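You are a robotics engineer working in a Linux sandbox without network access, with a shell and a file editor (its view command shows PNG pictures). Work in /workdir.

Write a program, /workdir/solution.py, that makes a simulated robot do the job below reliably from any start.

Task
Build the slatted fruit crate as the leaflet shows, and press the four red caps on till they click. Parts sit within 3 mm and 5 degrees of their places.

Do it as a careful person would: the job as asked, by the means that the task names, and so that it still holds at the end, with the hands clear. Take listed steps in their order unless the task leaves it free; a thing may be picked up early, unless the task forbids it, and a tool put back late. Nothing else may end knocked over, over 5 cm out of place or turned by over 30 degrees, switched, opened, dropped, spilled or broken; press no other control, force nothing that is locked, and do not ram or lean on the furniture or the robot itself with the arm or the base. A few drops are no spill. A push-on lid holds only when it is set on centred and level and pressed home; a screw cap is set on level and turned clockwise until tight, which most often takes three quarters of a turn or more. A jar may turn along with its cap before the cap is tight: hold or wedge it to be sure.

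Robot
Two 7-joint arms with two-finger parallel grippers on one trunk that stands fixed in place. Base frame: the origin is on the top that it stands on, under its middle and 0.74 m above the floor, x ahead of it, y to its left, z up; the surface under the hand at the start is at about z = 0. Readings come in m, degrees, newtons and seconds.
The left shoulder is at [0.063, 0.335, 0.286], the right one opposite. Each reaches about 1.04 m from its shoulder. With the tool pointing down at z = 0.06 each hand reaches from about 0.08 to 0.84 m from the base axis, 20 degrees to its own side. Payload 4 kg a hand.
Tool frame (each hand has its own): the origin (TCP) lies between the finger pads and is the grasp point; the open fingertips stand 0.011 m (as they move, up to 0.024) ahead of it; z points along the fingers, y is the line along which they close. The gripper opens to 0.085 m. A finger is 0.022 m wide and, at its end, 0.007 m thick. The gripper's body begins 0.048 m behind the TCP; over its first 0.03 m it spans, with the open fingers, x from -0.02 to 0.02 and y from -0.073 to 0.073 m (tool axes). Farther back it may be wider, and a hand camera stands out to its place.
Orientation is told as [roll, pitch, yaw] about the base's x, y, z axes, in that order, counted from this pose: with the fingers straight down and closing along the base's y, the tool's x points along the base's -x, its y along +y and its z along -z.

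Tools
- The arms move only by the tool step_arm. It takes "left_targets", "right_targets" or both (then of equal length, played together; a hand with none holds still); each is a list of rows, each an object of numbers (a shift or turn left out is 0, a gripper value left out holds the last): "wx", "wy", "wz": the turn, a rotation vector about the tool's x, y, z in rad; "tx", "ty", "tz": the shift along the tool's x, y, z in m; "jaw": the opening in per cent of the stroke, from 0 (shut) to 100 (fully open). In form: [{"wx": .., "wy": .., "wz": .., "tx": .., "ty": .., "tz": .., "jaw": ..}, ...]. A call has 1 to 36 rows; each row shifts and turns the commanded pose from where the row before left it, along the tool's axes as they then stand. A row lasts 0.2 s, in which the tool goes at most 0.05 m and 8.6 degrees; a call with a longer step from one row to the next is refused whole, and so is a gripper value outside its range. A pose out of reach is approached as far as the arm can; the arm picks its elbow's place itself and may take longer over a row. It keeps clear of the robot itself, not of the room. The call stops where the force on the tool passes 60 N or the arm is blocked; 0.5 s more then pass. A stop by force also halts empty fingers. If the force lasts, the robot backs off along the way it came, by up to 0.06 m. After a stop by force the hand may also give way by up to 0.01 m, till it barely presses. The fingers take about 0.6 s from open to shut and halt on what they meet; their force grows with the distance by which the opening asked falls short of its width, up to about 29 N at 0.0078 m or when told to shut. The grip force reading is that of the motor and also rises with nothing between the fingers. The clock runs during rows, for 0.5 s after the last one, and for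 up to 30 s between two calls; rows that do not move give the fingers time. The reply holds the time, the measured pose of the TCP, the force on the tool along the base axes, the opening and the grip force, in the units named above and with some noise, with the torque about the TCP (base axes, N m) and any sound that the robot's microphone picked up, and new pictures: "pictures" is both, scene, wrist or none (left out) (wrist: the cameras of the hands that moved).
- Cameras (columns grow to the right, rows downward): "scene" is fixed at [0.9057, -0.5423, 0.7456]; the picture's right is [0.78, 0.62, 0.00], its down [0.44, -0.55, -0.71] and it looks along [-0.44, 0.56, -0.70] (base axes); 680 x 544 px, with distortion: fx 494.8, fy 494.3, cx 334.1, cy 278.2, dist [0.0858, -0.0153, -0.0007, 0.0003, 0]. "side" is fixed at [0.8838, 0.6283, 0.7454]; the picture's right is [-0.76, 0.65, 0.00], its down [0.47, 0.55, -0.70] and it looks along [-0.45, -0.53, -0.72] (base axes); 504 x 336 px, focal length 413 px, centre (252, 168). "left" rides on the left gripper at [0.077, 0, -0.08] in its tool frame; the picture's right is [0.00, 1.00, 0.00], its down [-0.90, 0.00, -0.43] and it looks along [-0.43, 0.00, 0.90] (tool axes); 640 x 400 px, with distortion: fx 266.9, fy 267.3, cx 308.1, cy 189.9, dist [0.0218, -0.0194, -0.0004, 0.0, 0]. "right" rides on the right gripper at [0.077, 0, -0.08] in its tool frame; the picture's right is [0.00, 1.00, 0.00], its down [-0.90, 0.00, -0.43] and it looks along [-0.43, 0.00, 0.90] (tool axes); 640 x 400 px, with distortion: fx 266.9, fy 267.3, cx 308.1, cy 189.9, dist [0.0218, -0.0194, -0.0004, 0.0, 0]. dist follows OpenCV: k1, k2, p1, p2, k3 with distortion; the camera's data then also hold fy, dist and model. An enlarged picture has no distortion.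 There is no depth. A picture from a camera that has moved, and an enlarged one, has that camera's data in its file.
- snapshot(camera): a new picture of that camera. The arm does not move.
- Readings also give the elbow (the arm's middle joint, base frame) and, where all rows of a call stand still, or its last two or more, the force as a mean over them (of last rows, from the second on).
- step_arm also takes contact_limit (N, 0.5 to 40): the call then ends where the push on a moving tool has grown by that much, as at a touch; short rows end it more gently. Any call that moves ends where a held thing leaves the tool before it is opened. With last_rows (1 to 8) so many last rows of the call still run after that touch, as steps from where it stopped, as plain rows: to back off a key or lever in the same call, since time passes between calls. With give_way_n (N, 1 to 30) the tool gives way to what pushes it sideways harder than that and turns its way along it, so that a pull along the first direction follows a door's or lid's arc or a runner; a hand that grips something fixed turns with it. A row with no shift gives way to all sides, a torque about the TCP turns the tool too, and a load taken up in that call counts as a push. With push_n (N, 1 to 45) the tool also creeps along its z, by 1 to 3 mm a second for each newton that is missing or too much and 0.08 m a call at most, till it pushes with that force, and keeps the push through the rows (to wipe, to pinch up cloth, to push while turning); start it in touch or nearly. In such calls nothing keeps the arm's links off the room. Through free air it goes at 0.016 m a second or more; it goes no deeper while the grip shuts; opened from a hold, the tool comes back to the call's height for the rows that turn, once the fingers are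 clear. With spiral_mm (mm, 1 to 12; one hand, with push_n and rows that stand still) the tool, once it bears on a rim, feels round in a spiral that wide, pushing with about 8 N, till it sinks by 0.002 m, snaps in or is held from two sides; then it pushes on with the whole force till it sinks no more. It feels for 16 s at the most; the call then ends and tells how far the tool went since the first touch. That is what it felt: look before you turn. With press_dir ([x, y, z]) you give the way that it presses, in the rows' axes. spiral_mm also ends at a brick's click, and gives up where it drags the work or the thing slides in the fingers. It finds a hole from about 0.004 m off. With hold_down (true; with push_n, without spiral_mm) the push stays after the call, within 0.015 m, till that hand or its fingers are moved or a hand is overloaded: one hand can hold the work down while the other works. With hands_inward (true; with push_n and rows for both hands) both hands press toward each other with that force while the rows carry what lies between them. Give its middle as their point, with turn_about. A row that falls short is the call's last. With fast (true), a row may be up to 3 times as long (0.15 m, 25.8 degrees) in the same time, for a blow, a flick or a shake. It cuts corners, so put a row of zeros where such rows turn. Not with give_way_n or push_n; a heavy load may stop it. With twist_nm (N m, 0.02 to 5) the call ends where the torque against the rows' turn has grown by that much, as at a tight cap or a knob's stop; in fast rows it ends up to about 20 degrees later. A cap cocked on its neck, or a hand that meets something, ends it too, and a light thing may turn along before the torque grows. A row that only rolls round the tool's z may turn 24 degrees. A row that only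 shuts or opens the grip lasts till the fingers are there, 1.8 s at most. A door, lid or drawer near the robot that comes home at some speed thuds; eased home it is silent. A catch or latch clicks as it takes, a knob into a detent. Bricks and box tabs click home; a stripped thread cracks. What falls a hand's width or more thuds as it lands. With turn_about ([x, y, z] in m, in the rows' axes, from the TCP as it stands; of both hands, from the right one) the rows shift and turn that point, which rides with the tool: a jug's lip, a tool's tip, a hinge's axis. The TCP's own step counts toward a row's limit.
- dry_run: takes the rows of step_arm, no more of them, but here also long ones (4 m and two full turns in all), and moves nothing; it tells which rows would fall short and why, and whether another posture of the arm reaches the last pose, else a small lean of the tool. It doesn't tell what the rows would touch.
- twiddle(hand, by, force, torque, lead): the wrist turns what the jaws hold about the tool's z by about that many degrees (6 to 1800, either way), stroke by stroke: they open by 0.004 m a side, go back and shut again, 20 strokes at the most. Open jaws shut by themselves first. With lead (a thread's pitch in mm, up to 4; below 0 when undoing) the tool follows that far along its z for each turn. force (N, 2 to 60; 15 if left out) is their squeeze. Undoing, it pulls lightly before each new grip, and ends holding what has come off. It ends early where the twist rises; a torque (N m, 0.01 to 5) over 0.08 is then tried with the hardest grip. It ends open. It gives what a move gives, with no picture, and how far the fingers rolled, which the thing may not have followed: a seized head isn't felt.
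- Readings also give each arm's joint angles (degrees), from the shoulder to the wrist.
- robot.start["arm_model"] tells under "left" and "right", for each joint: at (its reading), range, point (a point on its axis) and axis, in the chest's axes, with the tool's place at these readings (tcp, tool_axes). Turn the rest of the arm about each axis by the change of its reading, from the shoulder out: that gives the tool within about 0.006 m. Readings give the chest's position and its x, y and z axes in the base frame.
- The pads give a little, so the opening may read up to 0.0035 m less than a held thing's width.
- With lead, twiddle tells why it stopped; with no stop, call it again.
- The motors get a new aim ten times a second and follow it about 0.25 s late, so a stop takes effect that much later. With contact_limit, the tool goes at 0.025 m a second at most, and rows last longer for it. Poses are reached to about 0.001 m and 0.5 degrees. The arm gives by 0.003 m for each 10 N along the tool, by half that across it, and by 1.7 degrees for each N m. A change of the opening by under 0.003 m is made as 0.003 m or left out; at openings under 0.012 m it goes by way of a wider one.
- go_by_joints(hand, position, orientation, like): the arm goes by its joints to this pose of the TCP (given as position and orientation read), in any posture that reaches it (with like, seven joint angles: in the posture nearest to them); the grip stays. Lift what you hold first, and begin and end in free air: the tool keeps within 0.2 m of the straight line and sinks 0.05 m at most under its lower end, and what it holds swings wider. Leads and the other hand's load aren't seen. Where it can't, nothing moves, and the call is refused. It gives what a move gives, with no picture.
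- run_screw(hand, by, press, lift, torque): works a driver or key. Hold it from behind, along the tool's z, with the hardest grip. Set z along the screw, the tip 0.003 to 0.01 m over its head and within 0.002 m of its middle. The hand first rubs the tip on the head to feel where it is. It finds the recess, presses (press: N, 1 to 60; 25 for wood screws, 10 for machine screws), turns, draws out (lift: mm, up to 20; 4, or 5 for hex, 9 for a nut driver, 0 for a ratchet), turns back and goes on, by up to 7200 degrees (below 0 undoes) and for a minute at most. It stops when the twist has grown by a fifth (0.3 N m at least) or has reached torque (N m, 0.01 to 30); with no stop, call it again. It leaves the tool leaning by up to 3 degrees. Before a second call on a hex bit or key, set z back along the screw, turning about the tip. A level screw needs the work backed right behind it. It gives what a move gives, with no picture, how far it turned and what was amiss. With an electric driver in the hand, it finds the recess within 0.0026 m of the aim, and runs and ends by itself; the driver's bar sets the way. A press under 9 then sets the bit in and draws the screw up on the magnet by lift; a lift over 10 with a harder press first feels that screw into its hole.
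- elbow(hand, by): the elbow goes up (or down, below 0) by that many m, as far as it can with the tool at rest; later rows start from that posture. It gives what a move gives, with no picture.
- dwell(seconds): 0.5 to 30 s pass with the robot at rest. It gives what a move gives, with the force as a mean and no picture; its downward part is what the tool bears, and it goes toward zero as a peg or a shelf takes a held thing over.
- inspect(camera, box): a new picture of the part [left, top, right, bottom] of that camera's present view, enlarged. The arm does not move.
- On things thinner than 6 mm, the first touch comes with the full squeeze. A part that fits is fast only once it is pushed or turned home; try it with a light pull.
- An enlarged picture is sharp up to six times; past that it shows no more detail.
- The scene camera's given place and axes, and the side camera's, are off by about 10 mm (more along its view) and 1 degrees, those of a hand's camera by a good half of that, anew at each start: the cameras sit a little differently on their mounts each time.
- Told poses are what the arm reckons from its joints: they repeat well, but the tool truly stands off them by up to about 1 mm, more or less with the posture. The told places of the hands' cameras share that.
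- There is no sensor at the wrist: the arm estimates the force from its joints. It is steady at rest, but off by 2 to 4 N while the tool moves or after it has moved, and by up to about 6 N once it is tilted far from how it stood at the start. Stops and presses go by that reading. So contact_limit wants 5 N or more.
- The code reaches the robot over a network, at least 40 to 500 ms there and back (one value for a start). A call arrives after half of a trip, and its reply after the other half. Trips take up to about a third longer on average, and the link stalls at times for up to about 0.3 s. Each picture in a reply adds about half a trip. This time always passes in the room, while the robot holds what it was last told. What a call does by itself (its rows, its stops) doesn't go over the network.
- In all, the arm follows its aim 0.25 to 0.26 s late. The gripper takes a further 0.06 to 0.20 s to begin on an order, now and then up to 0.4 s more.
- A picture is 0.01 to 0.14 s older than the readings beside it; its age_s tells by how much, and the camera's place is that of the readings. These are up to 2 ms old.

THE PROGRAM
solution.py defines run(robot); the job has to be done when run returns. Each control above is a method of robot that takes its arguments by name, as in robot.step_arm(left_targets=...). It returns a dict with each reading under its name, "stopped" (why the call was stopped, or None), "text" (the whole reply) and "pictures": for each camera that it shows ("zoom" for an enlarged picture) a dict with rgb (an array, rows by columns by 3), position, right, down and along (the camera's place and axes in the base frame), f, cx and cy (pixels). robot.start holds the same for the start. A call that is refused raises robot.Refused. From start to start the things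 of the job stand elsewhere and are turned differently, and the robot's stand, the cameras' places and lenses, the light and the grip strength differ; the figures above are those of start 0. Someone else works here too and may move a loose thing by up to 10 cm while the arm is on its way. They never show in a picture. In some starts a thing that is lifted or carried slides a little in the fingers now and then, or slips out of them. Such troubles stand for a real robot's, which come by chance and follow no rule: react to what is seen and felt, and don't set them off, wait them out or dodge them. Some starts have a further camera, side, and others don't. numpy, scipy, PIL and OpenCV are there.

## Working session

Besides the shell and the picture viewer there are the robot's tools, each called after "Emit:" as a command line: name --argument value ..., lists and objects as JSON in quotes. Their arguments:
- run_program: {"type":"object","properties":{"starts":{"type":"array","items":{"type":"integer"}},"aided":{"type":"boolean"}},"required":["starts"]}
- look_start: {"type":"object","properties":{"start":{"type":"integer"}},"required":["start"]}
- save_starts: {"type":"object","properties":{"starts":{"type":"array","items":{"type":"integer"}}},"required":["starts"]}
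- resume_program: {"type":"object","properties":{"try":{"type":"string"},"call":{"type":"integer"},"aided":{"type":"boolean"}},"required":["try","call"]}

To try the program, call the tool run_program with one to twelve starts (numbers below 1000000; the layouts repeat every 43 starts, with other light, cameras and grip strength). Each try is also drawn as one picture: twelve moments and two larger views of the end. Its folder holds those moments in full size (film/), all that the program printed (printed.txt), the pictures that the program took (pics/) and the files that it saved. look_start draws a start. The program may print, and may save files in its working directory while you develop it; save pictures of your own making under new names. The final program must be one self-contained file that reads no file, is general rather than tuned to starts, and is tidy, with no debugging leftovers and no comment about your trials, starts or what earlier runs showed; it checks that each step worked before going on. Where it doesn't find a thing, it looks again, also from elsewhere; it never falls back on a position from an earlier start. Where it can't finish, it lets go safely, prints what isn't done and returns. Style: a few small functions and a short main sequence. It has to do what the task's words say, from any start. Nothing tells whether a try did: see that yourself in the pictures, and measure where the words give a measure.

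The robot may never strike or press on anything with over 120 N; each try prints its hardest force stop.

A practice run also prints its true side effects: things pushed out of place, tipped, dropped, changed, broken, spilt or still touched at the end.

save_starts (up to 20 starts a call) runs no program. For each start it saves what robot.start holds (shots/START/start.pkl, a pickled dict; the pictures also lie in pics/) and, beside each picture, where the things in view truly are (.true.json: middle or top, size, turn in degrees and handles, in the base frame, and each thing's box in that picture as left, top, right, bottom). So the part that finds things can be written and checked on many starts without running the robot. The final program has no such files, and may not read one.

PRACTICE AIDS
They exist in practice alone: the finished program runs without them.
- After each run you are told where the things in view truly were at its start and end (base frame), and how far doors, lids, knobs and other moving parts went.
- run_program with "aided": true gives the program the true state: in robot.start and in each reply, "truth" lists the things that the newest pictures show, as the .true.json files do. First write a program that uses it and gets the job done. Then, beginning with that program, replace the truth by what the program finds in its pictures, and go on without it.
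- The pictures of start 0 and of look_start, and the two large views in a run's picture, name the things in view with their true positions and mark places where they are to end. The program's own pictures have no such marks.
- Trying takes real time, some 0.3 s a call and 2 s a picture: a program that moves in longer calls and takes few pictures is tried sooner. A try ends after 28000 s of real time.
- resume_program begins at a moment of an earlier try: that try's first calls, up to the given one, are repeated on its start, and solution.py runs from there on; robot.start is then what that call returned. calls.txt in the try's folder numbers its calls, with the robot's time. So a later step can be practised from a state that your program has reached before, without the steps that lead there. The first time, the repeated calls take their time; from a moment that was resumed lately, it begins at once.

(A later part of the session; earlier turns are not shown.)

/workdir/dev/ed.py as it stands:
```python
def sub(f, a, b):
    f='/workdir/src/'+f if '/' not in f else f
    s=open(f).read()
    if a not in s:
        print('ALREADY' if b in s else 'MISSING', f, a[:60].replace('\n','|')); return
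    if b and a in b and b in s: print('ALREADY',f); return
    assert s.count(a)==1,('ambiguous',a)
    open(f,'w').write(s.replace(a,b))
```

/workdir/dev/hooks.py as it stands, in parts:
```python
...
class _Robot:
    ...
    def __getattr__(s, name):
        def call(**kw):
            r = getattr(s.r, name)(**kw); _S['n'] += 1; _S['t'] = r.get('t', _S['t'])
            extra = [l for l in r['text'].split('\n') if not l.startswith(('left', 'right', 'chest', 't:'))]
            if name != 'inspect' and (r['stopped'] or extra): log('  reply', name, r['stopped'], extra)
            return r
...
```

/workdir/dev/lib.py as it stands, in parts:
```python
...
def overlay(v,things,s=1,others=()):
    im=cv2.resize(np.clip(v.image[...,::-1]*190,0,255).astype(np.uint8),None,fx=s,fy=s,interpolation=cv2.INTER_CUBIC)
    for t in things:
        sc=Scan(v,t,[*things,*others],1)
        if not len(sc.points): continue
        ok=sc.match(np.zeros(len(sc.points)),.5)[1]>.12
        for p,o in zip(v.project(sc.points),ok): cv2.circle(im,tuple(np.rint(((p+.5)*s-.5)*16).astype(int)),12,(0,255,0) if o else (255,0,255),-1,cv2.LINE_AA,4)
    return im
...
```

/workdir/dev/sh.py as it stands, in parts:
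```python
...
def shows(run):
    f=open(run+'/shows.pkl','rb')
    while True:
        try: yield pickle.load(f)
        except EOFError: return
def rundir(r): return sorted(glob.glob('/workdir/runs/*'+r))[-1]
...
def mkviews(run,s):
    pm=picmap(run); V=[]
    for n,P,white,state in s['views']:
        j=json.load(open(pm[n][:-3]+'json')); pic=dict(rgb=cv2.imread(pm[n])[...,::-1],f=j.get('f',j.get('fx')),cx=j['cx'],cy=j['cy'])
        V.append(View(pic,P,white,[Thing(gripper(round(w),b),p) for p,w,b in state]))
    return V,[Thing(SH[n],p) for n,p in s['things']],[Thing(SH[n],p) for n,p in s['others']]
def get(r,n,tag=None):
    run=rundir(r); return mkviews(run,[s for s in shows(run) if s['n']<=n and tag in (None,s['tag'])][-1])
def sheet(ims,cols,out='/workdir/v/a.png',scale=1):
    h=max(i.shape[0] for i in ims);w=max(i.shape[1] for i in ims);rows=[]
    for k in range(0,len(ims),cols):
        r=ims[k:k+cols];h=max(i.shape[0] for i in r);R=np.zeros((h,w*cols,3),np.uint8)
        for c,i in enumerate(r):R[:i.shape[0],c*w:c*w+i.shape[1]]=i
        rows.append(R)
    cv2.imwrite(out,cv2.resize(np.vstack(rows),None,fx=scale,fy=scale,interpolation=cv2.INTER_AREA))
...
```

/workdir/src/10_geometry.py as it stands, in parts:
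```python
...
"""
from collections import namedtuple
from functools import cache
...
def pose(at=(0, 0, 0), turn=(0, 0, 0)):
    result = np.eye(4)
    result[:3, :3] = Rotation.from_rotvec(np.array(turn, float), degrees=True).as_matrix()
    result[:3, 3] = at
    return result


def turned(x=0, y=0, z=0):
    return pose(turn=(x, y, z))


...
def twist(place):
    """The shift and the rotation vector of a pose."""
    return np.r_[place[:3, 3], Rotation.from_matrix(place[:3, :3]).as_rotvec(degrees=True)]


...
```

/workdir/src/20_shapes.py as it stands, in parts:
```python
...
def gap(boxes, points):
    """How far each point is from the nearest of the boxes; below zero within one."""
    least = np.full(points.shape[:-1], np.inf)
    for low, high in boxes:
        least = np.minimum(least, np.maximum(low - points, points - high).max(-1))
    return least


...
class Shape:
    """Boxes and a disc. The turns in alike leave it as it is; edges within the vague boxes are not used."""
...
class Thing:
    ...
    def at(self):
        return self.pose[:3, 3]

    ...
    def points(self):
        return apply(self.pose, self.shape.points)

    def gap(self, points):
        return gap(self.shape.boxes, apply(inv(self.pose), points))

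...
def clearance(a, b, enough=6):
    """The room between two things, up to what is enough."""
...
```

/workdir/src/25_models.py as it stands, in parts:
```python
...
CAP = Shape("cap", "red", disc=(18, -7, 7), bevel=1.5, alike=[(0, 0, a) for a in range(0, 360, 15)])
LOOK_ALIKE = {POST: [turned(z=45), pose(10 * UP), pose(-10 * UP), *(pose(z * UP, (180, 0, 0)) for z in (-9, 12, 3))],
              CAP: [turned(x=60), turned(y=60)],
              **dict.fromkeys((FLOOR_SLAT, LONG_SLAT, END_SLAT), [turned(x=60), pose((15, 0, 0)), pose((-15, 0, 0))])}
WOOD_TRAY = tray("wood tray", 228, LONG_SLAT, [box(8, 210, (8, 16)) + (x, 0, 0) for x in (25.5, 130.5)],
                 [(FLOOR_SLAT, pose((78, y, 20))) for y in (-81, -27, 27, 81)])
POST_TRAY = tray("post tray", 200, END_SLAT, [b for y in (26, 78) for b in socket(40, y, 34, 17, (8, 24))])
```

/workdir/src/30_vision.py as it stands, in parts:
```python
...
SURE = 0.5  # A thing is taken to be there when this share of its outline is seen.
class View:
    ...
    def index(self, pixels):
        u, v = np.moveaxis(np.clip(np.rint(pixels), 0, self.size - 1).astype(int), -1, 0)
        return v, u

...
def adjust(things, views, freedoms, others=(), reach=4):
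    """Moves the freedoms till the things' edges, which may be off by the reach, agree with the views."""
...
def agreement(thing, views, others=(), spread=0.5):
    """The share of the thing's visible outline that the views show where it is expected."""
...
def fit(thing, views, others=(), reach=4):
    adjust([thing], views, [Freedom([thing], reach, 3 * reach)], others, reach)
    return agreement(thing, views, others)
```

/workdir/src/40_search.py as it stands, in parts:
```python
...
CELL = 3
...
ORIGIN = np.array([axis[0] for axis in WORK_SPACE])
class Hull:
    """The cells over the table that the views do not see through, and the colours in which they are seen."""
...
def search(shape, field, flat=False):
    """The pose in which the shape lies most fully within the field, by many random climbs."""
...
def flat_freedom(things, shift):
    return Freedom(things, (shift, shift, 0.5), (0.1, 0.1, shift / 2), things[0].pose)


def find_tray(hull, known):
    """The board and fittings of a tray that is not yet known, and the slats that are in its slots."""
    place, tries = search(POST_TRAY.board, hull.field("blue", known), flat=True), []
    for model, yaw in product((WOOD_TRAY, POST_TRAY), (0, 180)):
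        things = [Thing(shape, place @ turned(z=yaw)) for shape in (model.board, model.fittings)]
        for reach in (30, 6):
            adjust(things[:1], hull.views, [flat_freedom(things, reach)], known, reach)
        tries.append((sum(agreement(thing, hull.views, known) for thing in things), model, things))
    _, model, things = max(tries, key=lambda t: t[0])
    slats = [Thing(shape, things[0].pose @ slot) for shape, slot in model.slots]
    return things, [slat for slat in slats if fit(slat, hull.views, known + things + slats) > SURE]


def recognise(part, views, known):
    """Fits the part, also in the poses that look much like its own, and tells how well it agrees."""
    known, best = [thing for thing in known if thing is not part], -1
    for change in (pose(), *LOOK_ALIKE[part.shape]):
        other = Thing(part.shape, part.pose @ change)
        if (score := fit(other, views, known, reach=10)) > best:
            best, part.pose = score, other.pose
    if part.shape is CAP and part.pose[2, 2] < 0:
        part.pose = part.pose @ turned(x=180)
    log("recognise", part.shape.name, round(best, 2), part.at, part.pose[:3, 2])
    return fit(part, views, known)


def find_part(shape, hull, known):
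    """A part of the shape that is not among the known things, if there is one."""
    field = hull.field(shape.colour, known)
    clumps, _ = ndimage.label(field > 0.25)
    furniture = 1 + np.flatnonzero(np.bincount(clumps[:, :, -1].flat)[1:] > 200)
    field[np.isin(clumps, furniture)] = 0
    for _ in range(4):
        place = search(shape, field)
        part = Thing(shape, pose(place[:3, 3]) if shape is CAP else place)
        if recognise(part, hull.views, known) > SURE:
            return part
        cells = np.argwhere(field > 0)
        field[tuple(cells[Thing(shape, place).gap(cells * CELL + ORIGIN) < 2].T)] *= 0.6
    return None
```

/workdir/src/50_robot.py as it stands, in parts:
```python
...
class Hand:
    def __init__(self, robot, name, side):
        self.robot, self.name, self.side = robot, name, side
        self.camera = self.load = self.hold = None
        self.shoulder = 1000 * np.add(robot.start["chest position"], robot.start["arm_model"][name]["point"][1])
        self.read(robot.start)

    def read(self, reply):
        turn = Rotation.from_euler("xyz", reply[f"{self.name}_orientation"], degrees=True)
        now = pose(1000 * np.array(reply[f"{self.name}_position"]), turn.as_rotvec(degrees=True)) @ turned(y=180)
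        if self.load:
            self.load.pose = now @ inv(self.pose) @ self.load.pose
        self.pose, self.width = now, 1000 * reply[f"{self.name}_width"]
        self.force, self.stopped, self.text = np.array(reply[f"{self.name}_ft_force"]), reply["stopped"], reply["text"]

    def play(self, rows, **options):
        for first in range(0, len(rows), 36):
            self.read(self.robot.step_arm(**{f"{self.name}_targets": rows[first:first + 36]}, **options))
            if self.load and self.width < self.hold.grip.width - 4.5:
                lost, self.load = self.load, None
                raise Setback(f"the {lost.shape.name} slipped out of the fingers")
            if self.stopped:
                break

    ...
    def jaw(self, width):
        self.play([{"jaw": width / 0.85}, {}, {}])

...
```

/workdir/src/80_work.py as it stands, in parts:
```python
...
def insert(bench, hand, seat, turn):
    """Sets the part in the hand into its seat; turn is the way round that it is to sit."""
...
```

View /workdir/v/a.png

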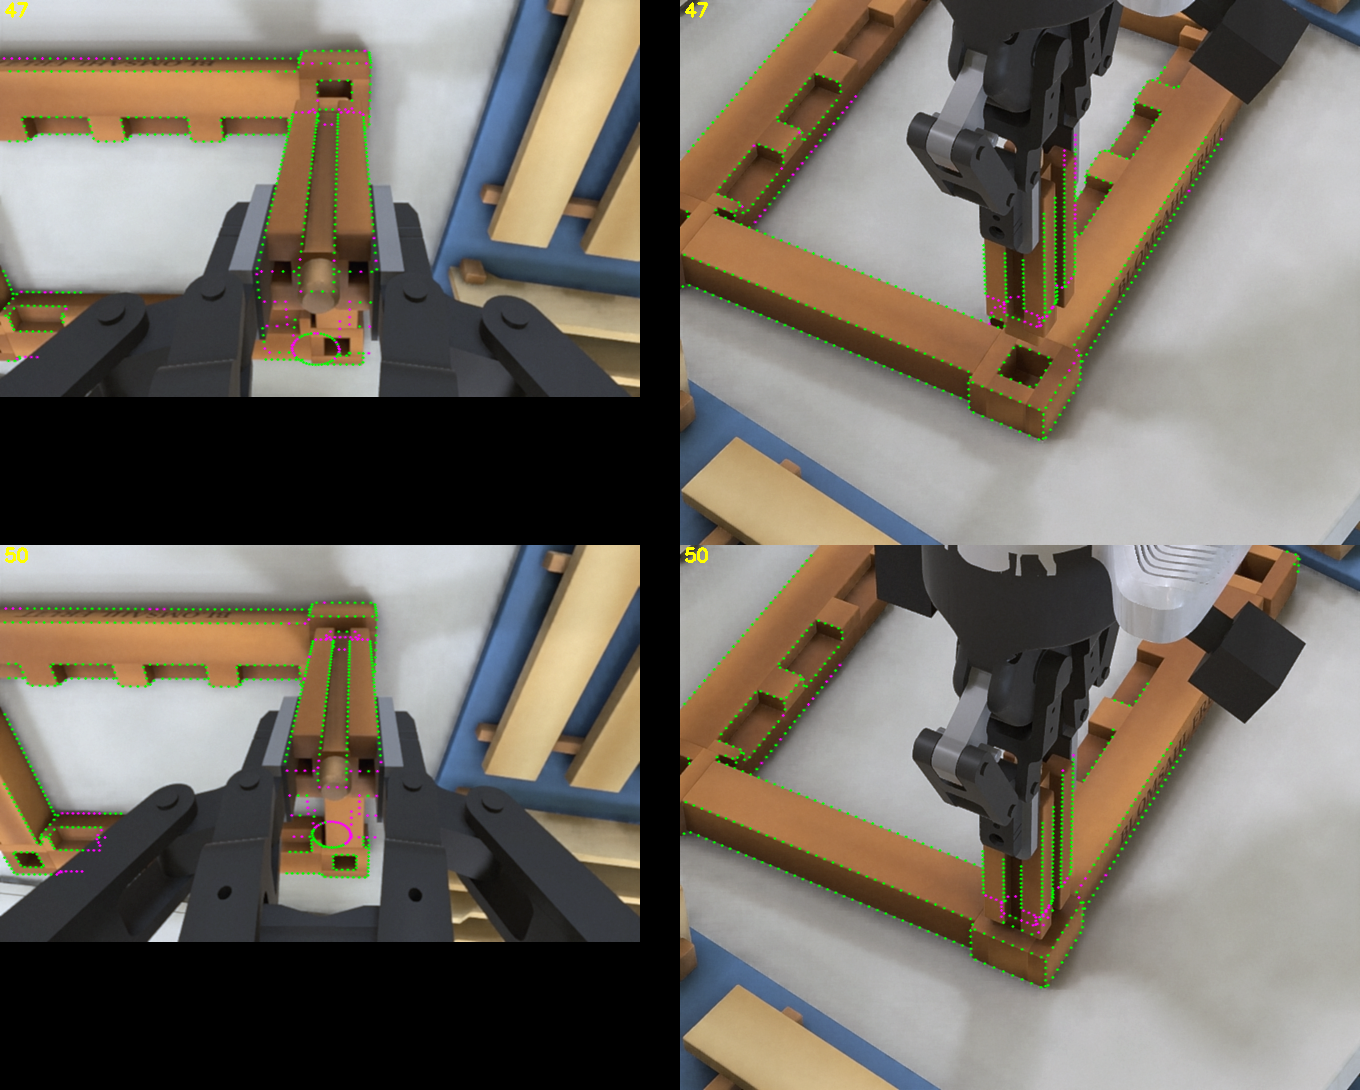

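```bash
cd /workdir && ./L 015_start5 0 31; cat > dev/t6.py <<'EOF'
exec(open('/workdir/dev/sh.py').read())
V,T,O=get(sys.argv[1],int(sys.argv[2]),'survey')
for t in T: print(t.shape.name,twist(t.pose),round(agreement(t,V,T),2))
sheet([overlay(V[int(k)],T) for k in sys.argv[3:]],2)
EOF
python3 dev/t6.py 015_start5 60 3 5
```

```text
[16] calibrate right [-0.73 5.86 -1.78 0.44 0.41 0.27] 0.94
[29] calibrate left [-4.41 -3.21 13.06 -0.45 -0.66 0.24] 0.96
[29] recognise long slat 0.72 [439.67 -274.72 28.46] [-0.01 0. -1. ]
[29] recognise long slat 0.74 [473.94 -274.94 28.39] [0.05 0. 1. ]
[29] recognise long slat 0.59 [408.24 -277.15 31.19] [-0.39 -0.03 -0.92]
[29] recognise long slat 0.23 [613.97 -216.99 24.52] [-0.01 0.97 0.24]
[29] recognise long slat 0.44 [614.33 -300.67 22.37] [0. -1. 0.08]
[29] recognise long slat 0.53 [578.23 -192.75 22. ] [0. -0.99 0.12]
[29] recognise floor slat 0.75 [623.13 -301.57 20.77] [-0. 0.02 1. ]
[29] recognise floor slat 0.77 [622.98 -247.53 20.77] [-0. -0.01 -1. ]
[29] recognise floor slat 0.26 [301.74 116.3 57.81] [0.92 -0.02 0.4 ]
[29] recognise floor slat 0.41 [311.61 -89.25 52.52] [0.29 0.35 0.89]
[29] recognise floor slat 0.34 [333.76 84.49 95.9 ] [-0.54 -0.44 0.71]
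[29] recognise floor slat 0.0 [829.53 -518.76 143.33] [-0.91 -0.41 0.03]
[29] recognise post 0.79 [584.64 254.07 61.66] [-0. -0. 1.]
[29] recognise post 0.75 [584.67 357.91 61.51] [-0. -0. 1.]
[29] recognise post 0.79 [551.62 197.39 61.69] [-0. 0. 1.]
[29] recognise post 0.41 [680.4 619.94 57.55] [-0.39 -0.8 0.46]
[29] recognise post 0.41 [662.21 626.82 59.65] [-0.07 -0.92 0.38]
[29] recognise post 0.82 [534.78 393.84 51.93] [-0.01 0.01 1. ]
[29] recognise cap 0.99 [664.76 254.01 14.68] [0.04 0.02 1. ]
[29] recognise cap 0.99 [664.79 201.96 14.92] [0.01 0.01 1. ]
[29] recognise cap 0.98 [674.91 362.96 14.67] [0.02 0. 1. ]
[29] recognise cap 0.32 [280.05 -6.05 106.27] [0.68 -0.65 0.34]
[29] recognise cap 0.19 [285.52 185.84 89.22] [-0.07 0.13 0.99]
[29] recognise cap 0.13 [314.02 132.9 45.16] [-0.09 -0.76 0.64]
[29] recognise cap 0.09 [294.75 85.16 67.74] [-0.27 -0.76 0.6 ]
frame [ 554.66    6.31    0.23    0.      0.02 -161.22] 0.96
post tray [544.38 280.22   0.1   -0.07  -0.02  -0.06] 0.76
post tray fittings [544.38 280.22   0.1   -0.07  -0.02  -0.06] 0.62
post tray [ 605.86 -319.91   -0.28    0.14    0.01  -89.59] 0.41
post tray fittings [ 605.86 -319.91   -0.28    0.14    0.01  -89.59] 0.11
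green slat [404.12 280.12  27.4    0.1    1.08  90.  ] 0.86
green slat [439.43 280.11  28.02   0.42   0.79  90.07] 0.8
green slat [474.61 280.06  28.13   0.13   0.42  90.01] 0.78
green slat [509.59 279.97  28.42  -0.13   0.27  90.09] 0.85
long slat [ 439.68 -274.68   28.47  127.16 -126.94   -0.59] 0.75
long slat [ 474.63 -274.76   28.43    0.42    0.43   90.13] 0.75
long slat [ 407.04 -273.95   29.35  117.39 -118.52  -18.51] 0.59
long slat [ 578.24 -192.77   21.99    0.03  119.35 -134.61] 0.56
floor slat [ 623.13 -301.57   20.77   -0.94   -0.22    0.  ] 0.75
floor slat [ 622.96 -247.53   20.77   -0.01  180.     -0.84] 0.77
post [584.64 254.07  61.68  -0.    -0.2   89.82] 0.8
post [584.68 357.91  61.54   0.04  -0.18  88.75] 0.78
post [551.65 197.49  60.22   0.21  -0.24   4.97] 0.84
post [534.78 393.84  51.94  -0.83   0.48 178.45] 0.84
cap [664.77 254.    14.68  -1.28   2.02 -10.6 ] 1.0
cap [664.78 201.97  14.91  -0.85   0.45  -3.92] 0.99
cap [674.91 362.93  14.66  -0.06   1.66  -0.61] 0.99
floor slat [ 796.85 -537.04  127.61   60.61  111.03   53.98] 0.77
floor slat [ 509.85 -242.39   32.87  -73.35  -73.12   67.21] 0.55
cap [603.01 406.01   6.14  -2.55  -1.24  -7.51] 0.95
```

View /workdir/v/a.png

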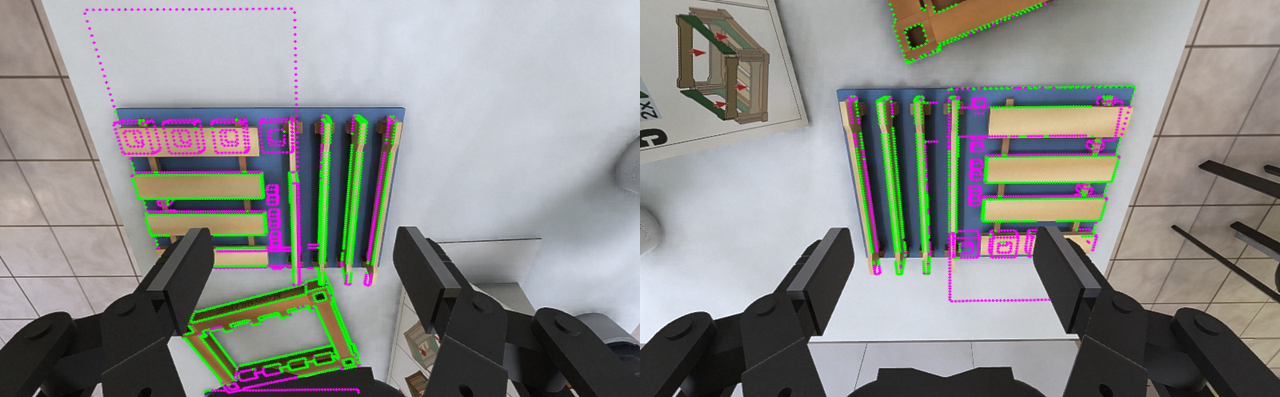

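```bash
cd /workdir && python3 - <<'EOF'
import sys; sys.path.insert(0,'/workdir/dev')
from ed import sub
s=open('/workdir/src/40_search.py').read()
s=s[:s.index('def find_tray')]+'''def find_tray(hull, known):
    """The board and fittings of a tray that is not yet known, and the slats that are in its slots."""
    place, tries = search(POST_TRAY.board, hull.field("blue", known) + hull.field("pale", known) / 2, flat=True), []
    for model, yaw in product((WOOD_TRAY, POST_TRAY), (0, 180)):
        things = [Thing(shape, place @ turned(z=yaw)) for shape in (model.board, model.fittings)]
        for reach in (30, 6):
            adjust(things[:1], hull.views, [flat_freedom(things, reach)], known, reach)
        tries.append((sum(agreement(thing, hull.views, known) for thing in things), model, things))
    _, model, things = max(tries, key=lambda t: t[0])
    slats = [Thing(shape, things[0].pose @ slot) for shape, slot in model.slots]
    log("tray", things[0].shape.name, things[0].at, np.array([t[0] for t in tries]))
    return things, [slat for slat in slats if fit(slat, hull.views, known + things + slats) > SURE]


def best_fit(part, places, fitter):
    """Fits the part from each of the poses, keeps the best outcome and tells how well that agrees."""
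    outcomes = []
    for part.pose in places:
        outcomes.append((fitter(), part.pose))
    score, part.pose = max(outcomes, key=lambda outcome: outcome[0])
    return score


def recognise(part, views, known):
    """Fits the part, also in the poses that look much like its own, and tells how well it agrees."""
    places = [part.pose @ change for change in (pose(), *LOOK_ALIKE[part.shape])]
    best_fit(part, places, lambda: fit(part, views, known, reach=10))
    if part.shape is CAP and part.pose[2, 2] < 0:
        part.pose = part.pose @ turned(x=180)
    log("recognise", part.shape.name, agreement(part, views, known), part.at, part.pose[:3, 2])
    return fit(part, views, known)


def find_part(shape, hull, known):
    """A part of the shape that is not among the known things, if there is one."""
    field, found = hull.field(shape.colour, known), {SURE: None}
    clumps, _ = ndimage.label(field > 0.25)
    furniture = 1 + np.flatnonzero(np.bincount(clumps[:, :, -1].flat)[1:] > 200)
    field[np.isin(clumps, furniture)] = 0
    for _ in range(5):
        place = search(shape, field)
        part = Thing(shape, pose(place[:3, 3]) if shape is CAP else place)
        score = recognise(part, hull.views, known)
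        if -5 < min(part.points[:, 2].min(), *(clearance(part, thing, 40) for thing in known)) < 40:
            found[score] = part
        if max(found) > 0.7:
            break
        cells = np.argwhere(field > 0)
        field[tuple(cells[Thing(shape, place).gap(cells * CELL + ORIGIN) < 2].T)] *= 0.6
    return found[max(found)]


'''
open('/workdir/src/40_search.py','w').write(s)
sub('50_robot.py','''        self.force, self.stopped, self.text = np.array(reply[f"{self.name}_ft_force"]), reply["stopped"], reply["text"]
''','''        self.force, self.stopped = np.array(reply[f"{self.name}_ft_force"]), reply["stopped"] or ""
        self.clicked |= bool(re.search("heard:.*(click|snap)", reply["text"]))
''')
sub('50_robot.py','''        self.camera = self.load = self.hold = None
''','''        self.camera = self.load = self.hold = None
        self.clicked = False
''')
sub('10_geometry.py','from collections import','import re\nfrom collections import')
sub('50_robot.py','''            if self.load and self.width < self.hold.grip.width - 4.5:
                lost, self.load = self.load, None
''','''            if self.load and (self.width < self.hold.grip.width - 4.5 or "left the tool" in self.stopped):
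                lost, self.load = self.load, None
                self.jaw(self.hold.opening)
''')
sub('/workdir/dev/hooks.py',"""('left', 'right', 'chest', 't:'))]""","""('left', 'right', 'chest', 't:', 'stopped'))]""")
sub('/workdir/dev/hooks.py',"""log('  reply', name, r['stopped'], extra)""","""log('  reply', (r['stopped'] or '').split(';')[0].replace('the force on the tool changed by as much as was asked','contact'), *extra)""")
EOF
cat >> dev/lib.py <<'EOF'

def log(*a):
    if os.environ.get('V'): print(*[round(float(x),2) if isinstance(x,float) else x for x in a])
def show(*a): pass
EOF
cat > dev/t7.py <<'EOF'
# re-run tray and part finding on the first survey of runs
exec(open('/workdir/dev/sh.py').read())
for r in sys.argv[1:]:
    run=rundir(r); s=[s for s in shows(run) if s['tag']=='survey'][0]
    V,T,O=mkviews(run,s); V=V[:12]; hull=Hull(V); known=[T[0]]; out=[]
    for _ in range(2):
        th,sl=find_tray(hull,known); known+=th+sl; out.append((th[0].shape.name,len(sl),[round(float(agreement(t,V,known)),2) for t in th+sl]))
    print(r,out)
EOF
OMP_NUM_THREADS=1 V=1 python3 dev/t7.py 015_start0 015_start2 015_start5 015_start9
```

```text
tray wood tray [ 495.91 -274.36   -0.58] [0.89 0.69 0.62 0.58]
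tray post tray [495.16 280.46  -0.37] [0.58 0.55 1.1  0.73]
015_start0 [('wood tray', 8, [0.75, 0.54, 0.73, 0.71, 0.76, 0.83, 0.73, 0.76, 0.71, 0.88]), ('post tray', 4, [0.78, 0.56, 0.71, 0.74, 0.85, 0.83])]
tray wood tray [ 494.71 -325.67   -0.05] [0.71 0.88 0.55 0.59]
tray post tray [484.04 225.42   0.18] [0.53 0.56 0.7  1.08]
015_start2 [('wood tray', 8, [0.75, 0.5, 0.66, 0.62, 0.68, 0.79, 0.53, 0.81, 0.76, 0.94]), ('post tray', 4, [0.74, 0.58, 0.73, 0.75, 0.84, 0.87])]
tray post tray [544.38 280.22   0.1 ] [0.52 0.5  0.99 0.67]
tray wood tray [ 545.16 -274.88   -0.23] [0.6  0.83 0.5  0.55]
015_start5 [('post tray', 4, [0.7, 0.49, 0.84, 0.77, 0.7, 0.73]), ('wood tray', 8, [0.68, 0.56, 0.78, 0.75, 0.77, 0.85, 0.83, 0.74, 0.76, 0.81])]
tray post tray [545.1  329.82  -0.11] [0.56 0.53 1.07 0.7 ]
tray wood tray [ 542.43 -221.01   -0.12] [0.74 0.96 0.58 0.63]
015_start9 [('post tray', 4, [0.78, 0.54, 0.81, 0.91, 0.91, 0.87]), ('wood tray', 8, [0.85, 0.56, 0.81, 0.7, 0.74, 0.79, 0.7, 0.83, 0.9, 0.93])]
```

```bash
cd /workdir && C=3 S=0.75 python3 dev/sh.py 015_start2 503 507 517 538
```

```text
(no output)
```

View /workdir/v/a.png

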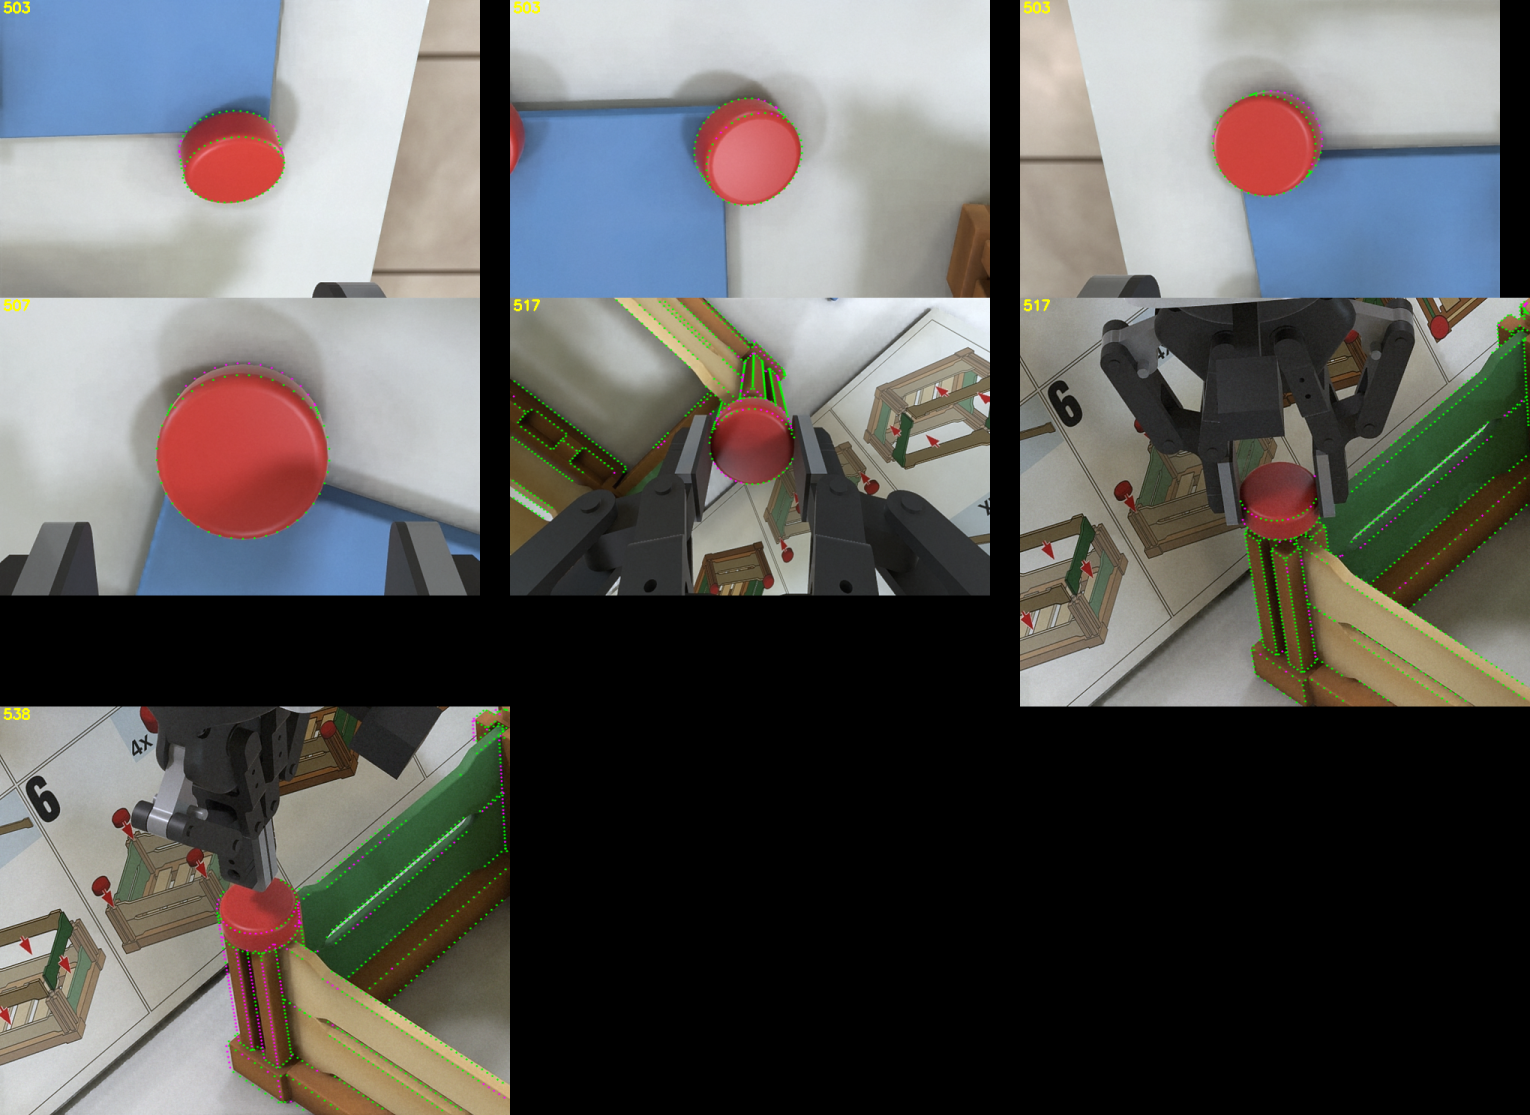

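```bash
cd /workdir && cat > dev/t8.py <<'EOF'
exec(open('/workdir/dev/sh.py').read())
sets=[get('015_start2',n,'close') for n in (503,552,597,647)]
res=[]
for r,h,b in product((17.7,18,18.3),(6,6.5,7,7.5),(1,1.5,2.2,3)):
    S=Shape('cap','red',disc=(r,-h,h),bevel=b); sc=[];zs=[]
    for V,T,O in sets:
        t=Thing(S,T[0].pose); fit(t,V,O,3); fit(t,V,O,1.5); sc.append(agreement(t,V,O,spread=.1)); zs.append(t.at[2])
    res.append((np.mean(sc),r,h,b,np.array(sc),np.array(zs)))
for r in sorted(res,key=lambda r:-r[0])[:8]: print(*r)
print([r for r in res if r[1:4]==(18,7,1.5)])
EOF
OMP_NUM_THREADS=1 python3 dev/t8.py
```

```text
0.842814371257485 17.7 7 1.5 [0.81 0.82 0.92 0.83] [12.68 14.75 14.65 12.58]
0.8323699421965317 17.7 7.5 2.2 [0.83 0.8  0.91 0.79] [12.73 14.68 14.62 12.57]
0.8275557319096747 17.7 6.5 1 [0.81 0.77 0.9  0.84] [12.69 14.82 14.7  12.55]
0.8203592814371258 17.7 7 1 [0.78 0.81 0.89 0.79] [12.57 14.69 14.53 12.58]
0.8032917730877807 17.7 7.5 1.5 [0.82 0.76 0.88 0.76] [12.61 14.61 14.45 12.64]
0.8019262679460357 18 7 2.2 [0.75 0.77 0.89 0.8 ] [12.49 14.82 14.65 12.37]
0.7987632746336873 18 7.5 3 [0.74 0.76 0.89 0.8 ] [12.47 14.82 14.68 12.4 ]
0.7769461077844312 18 6.5 1.5 [0.76 0.69 0.87 0.78] [12.55 14.88 14.67 12.39]
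[(np.float64(0.6985607099054902), 18, 7, 1.5, array([0.64, 0.65, 0.81, 0.7 ]), array([12.14, 14.49, 14.44, 12.31]))]
```

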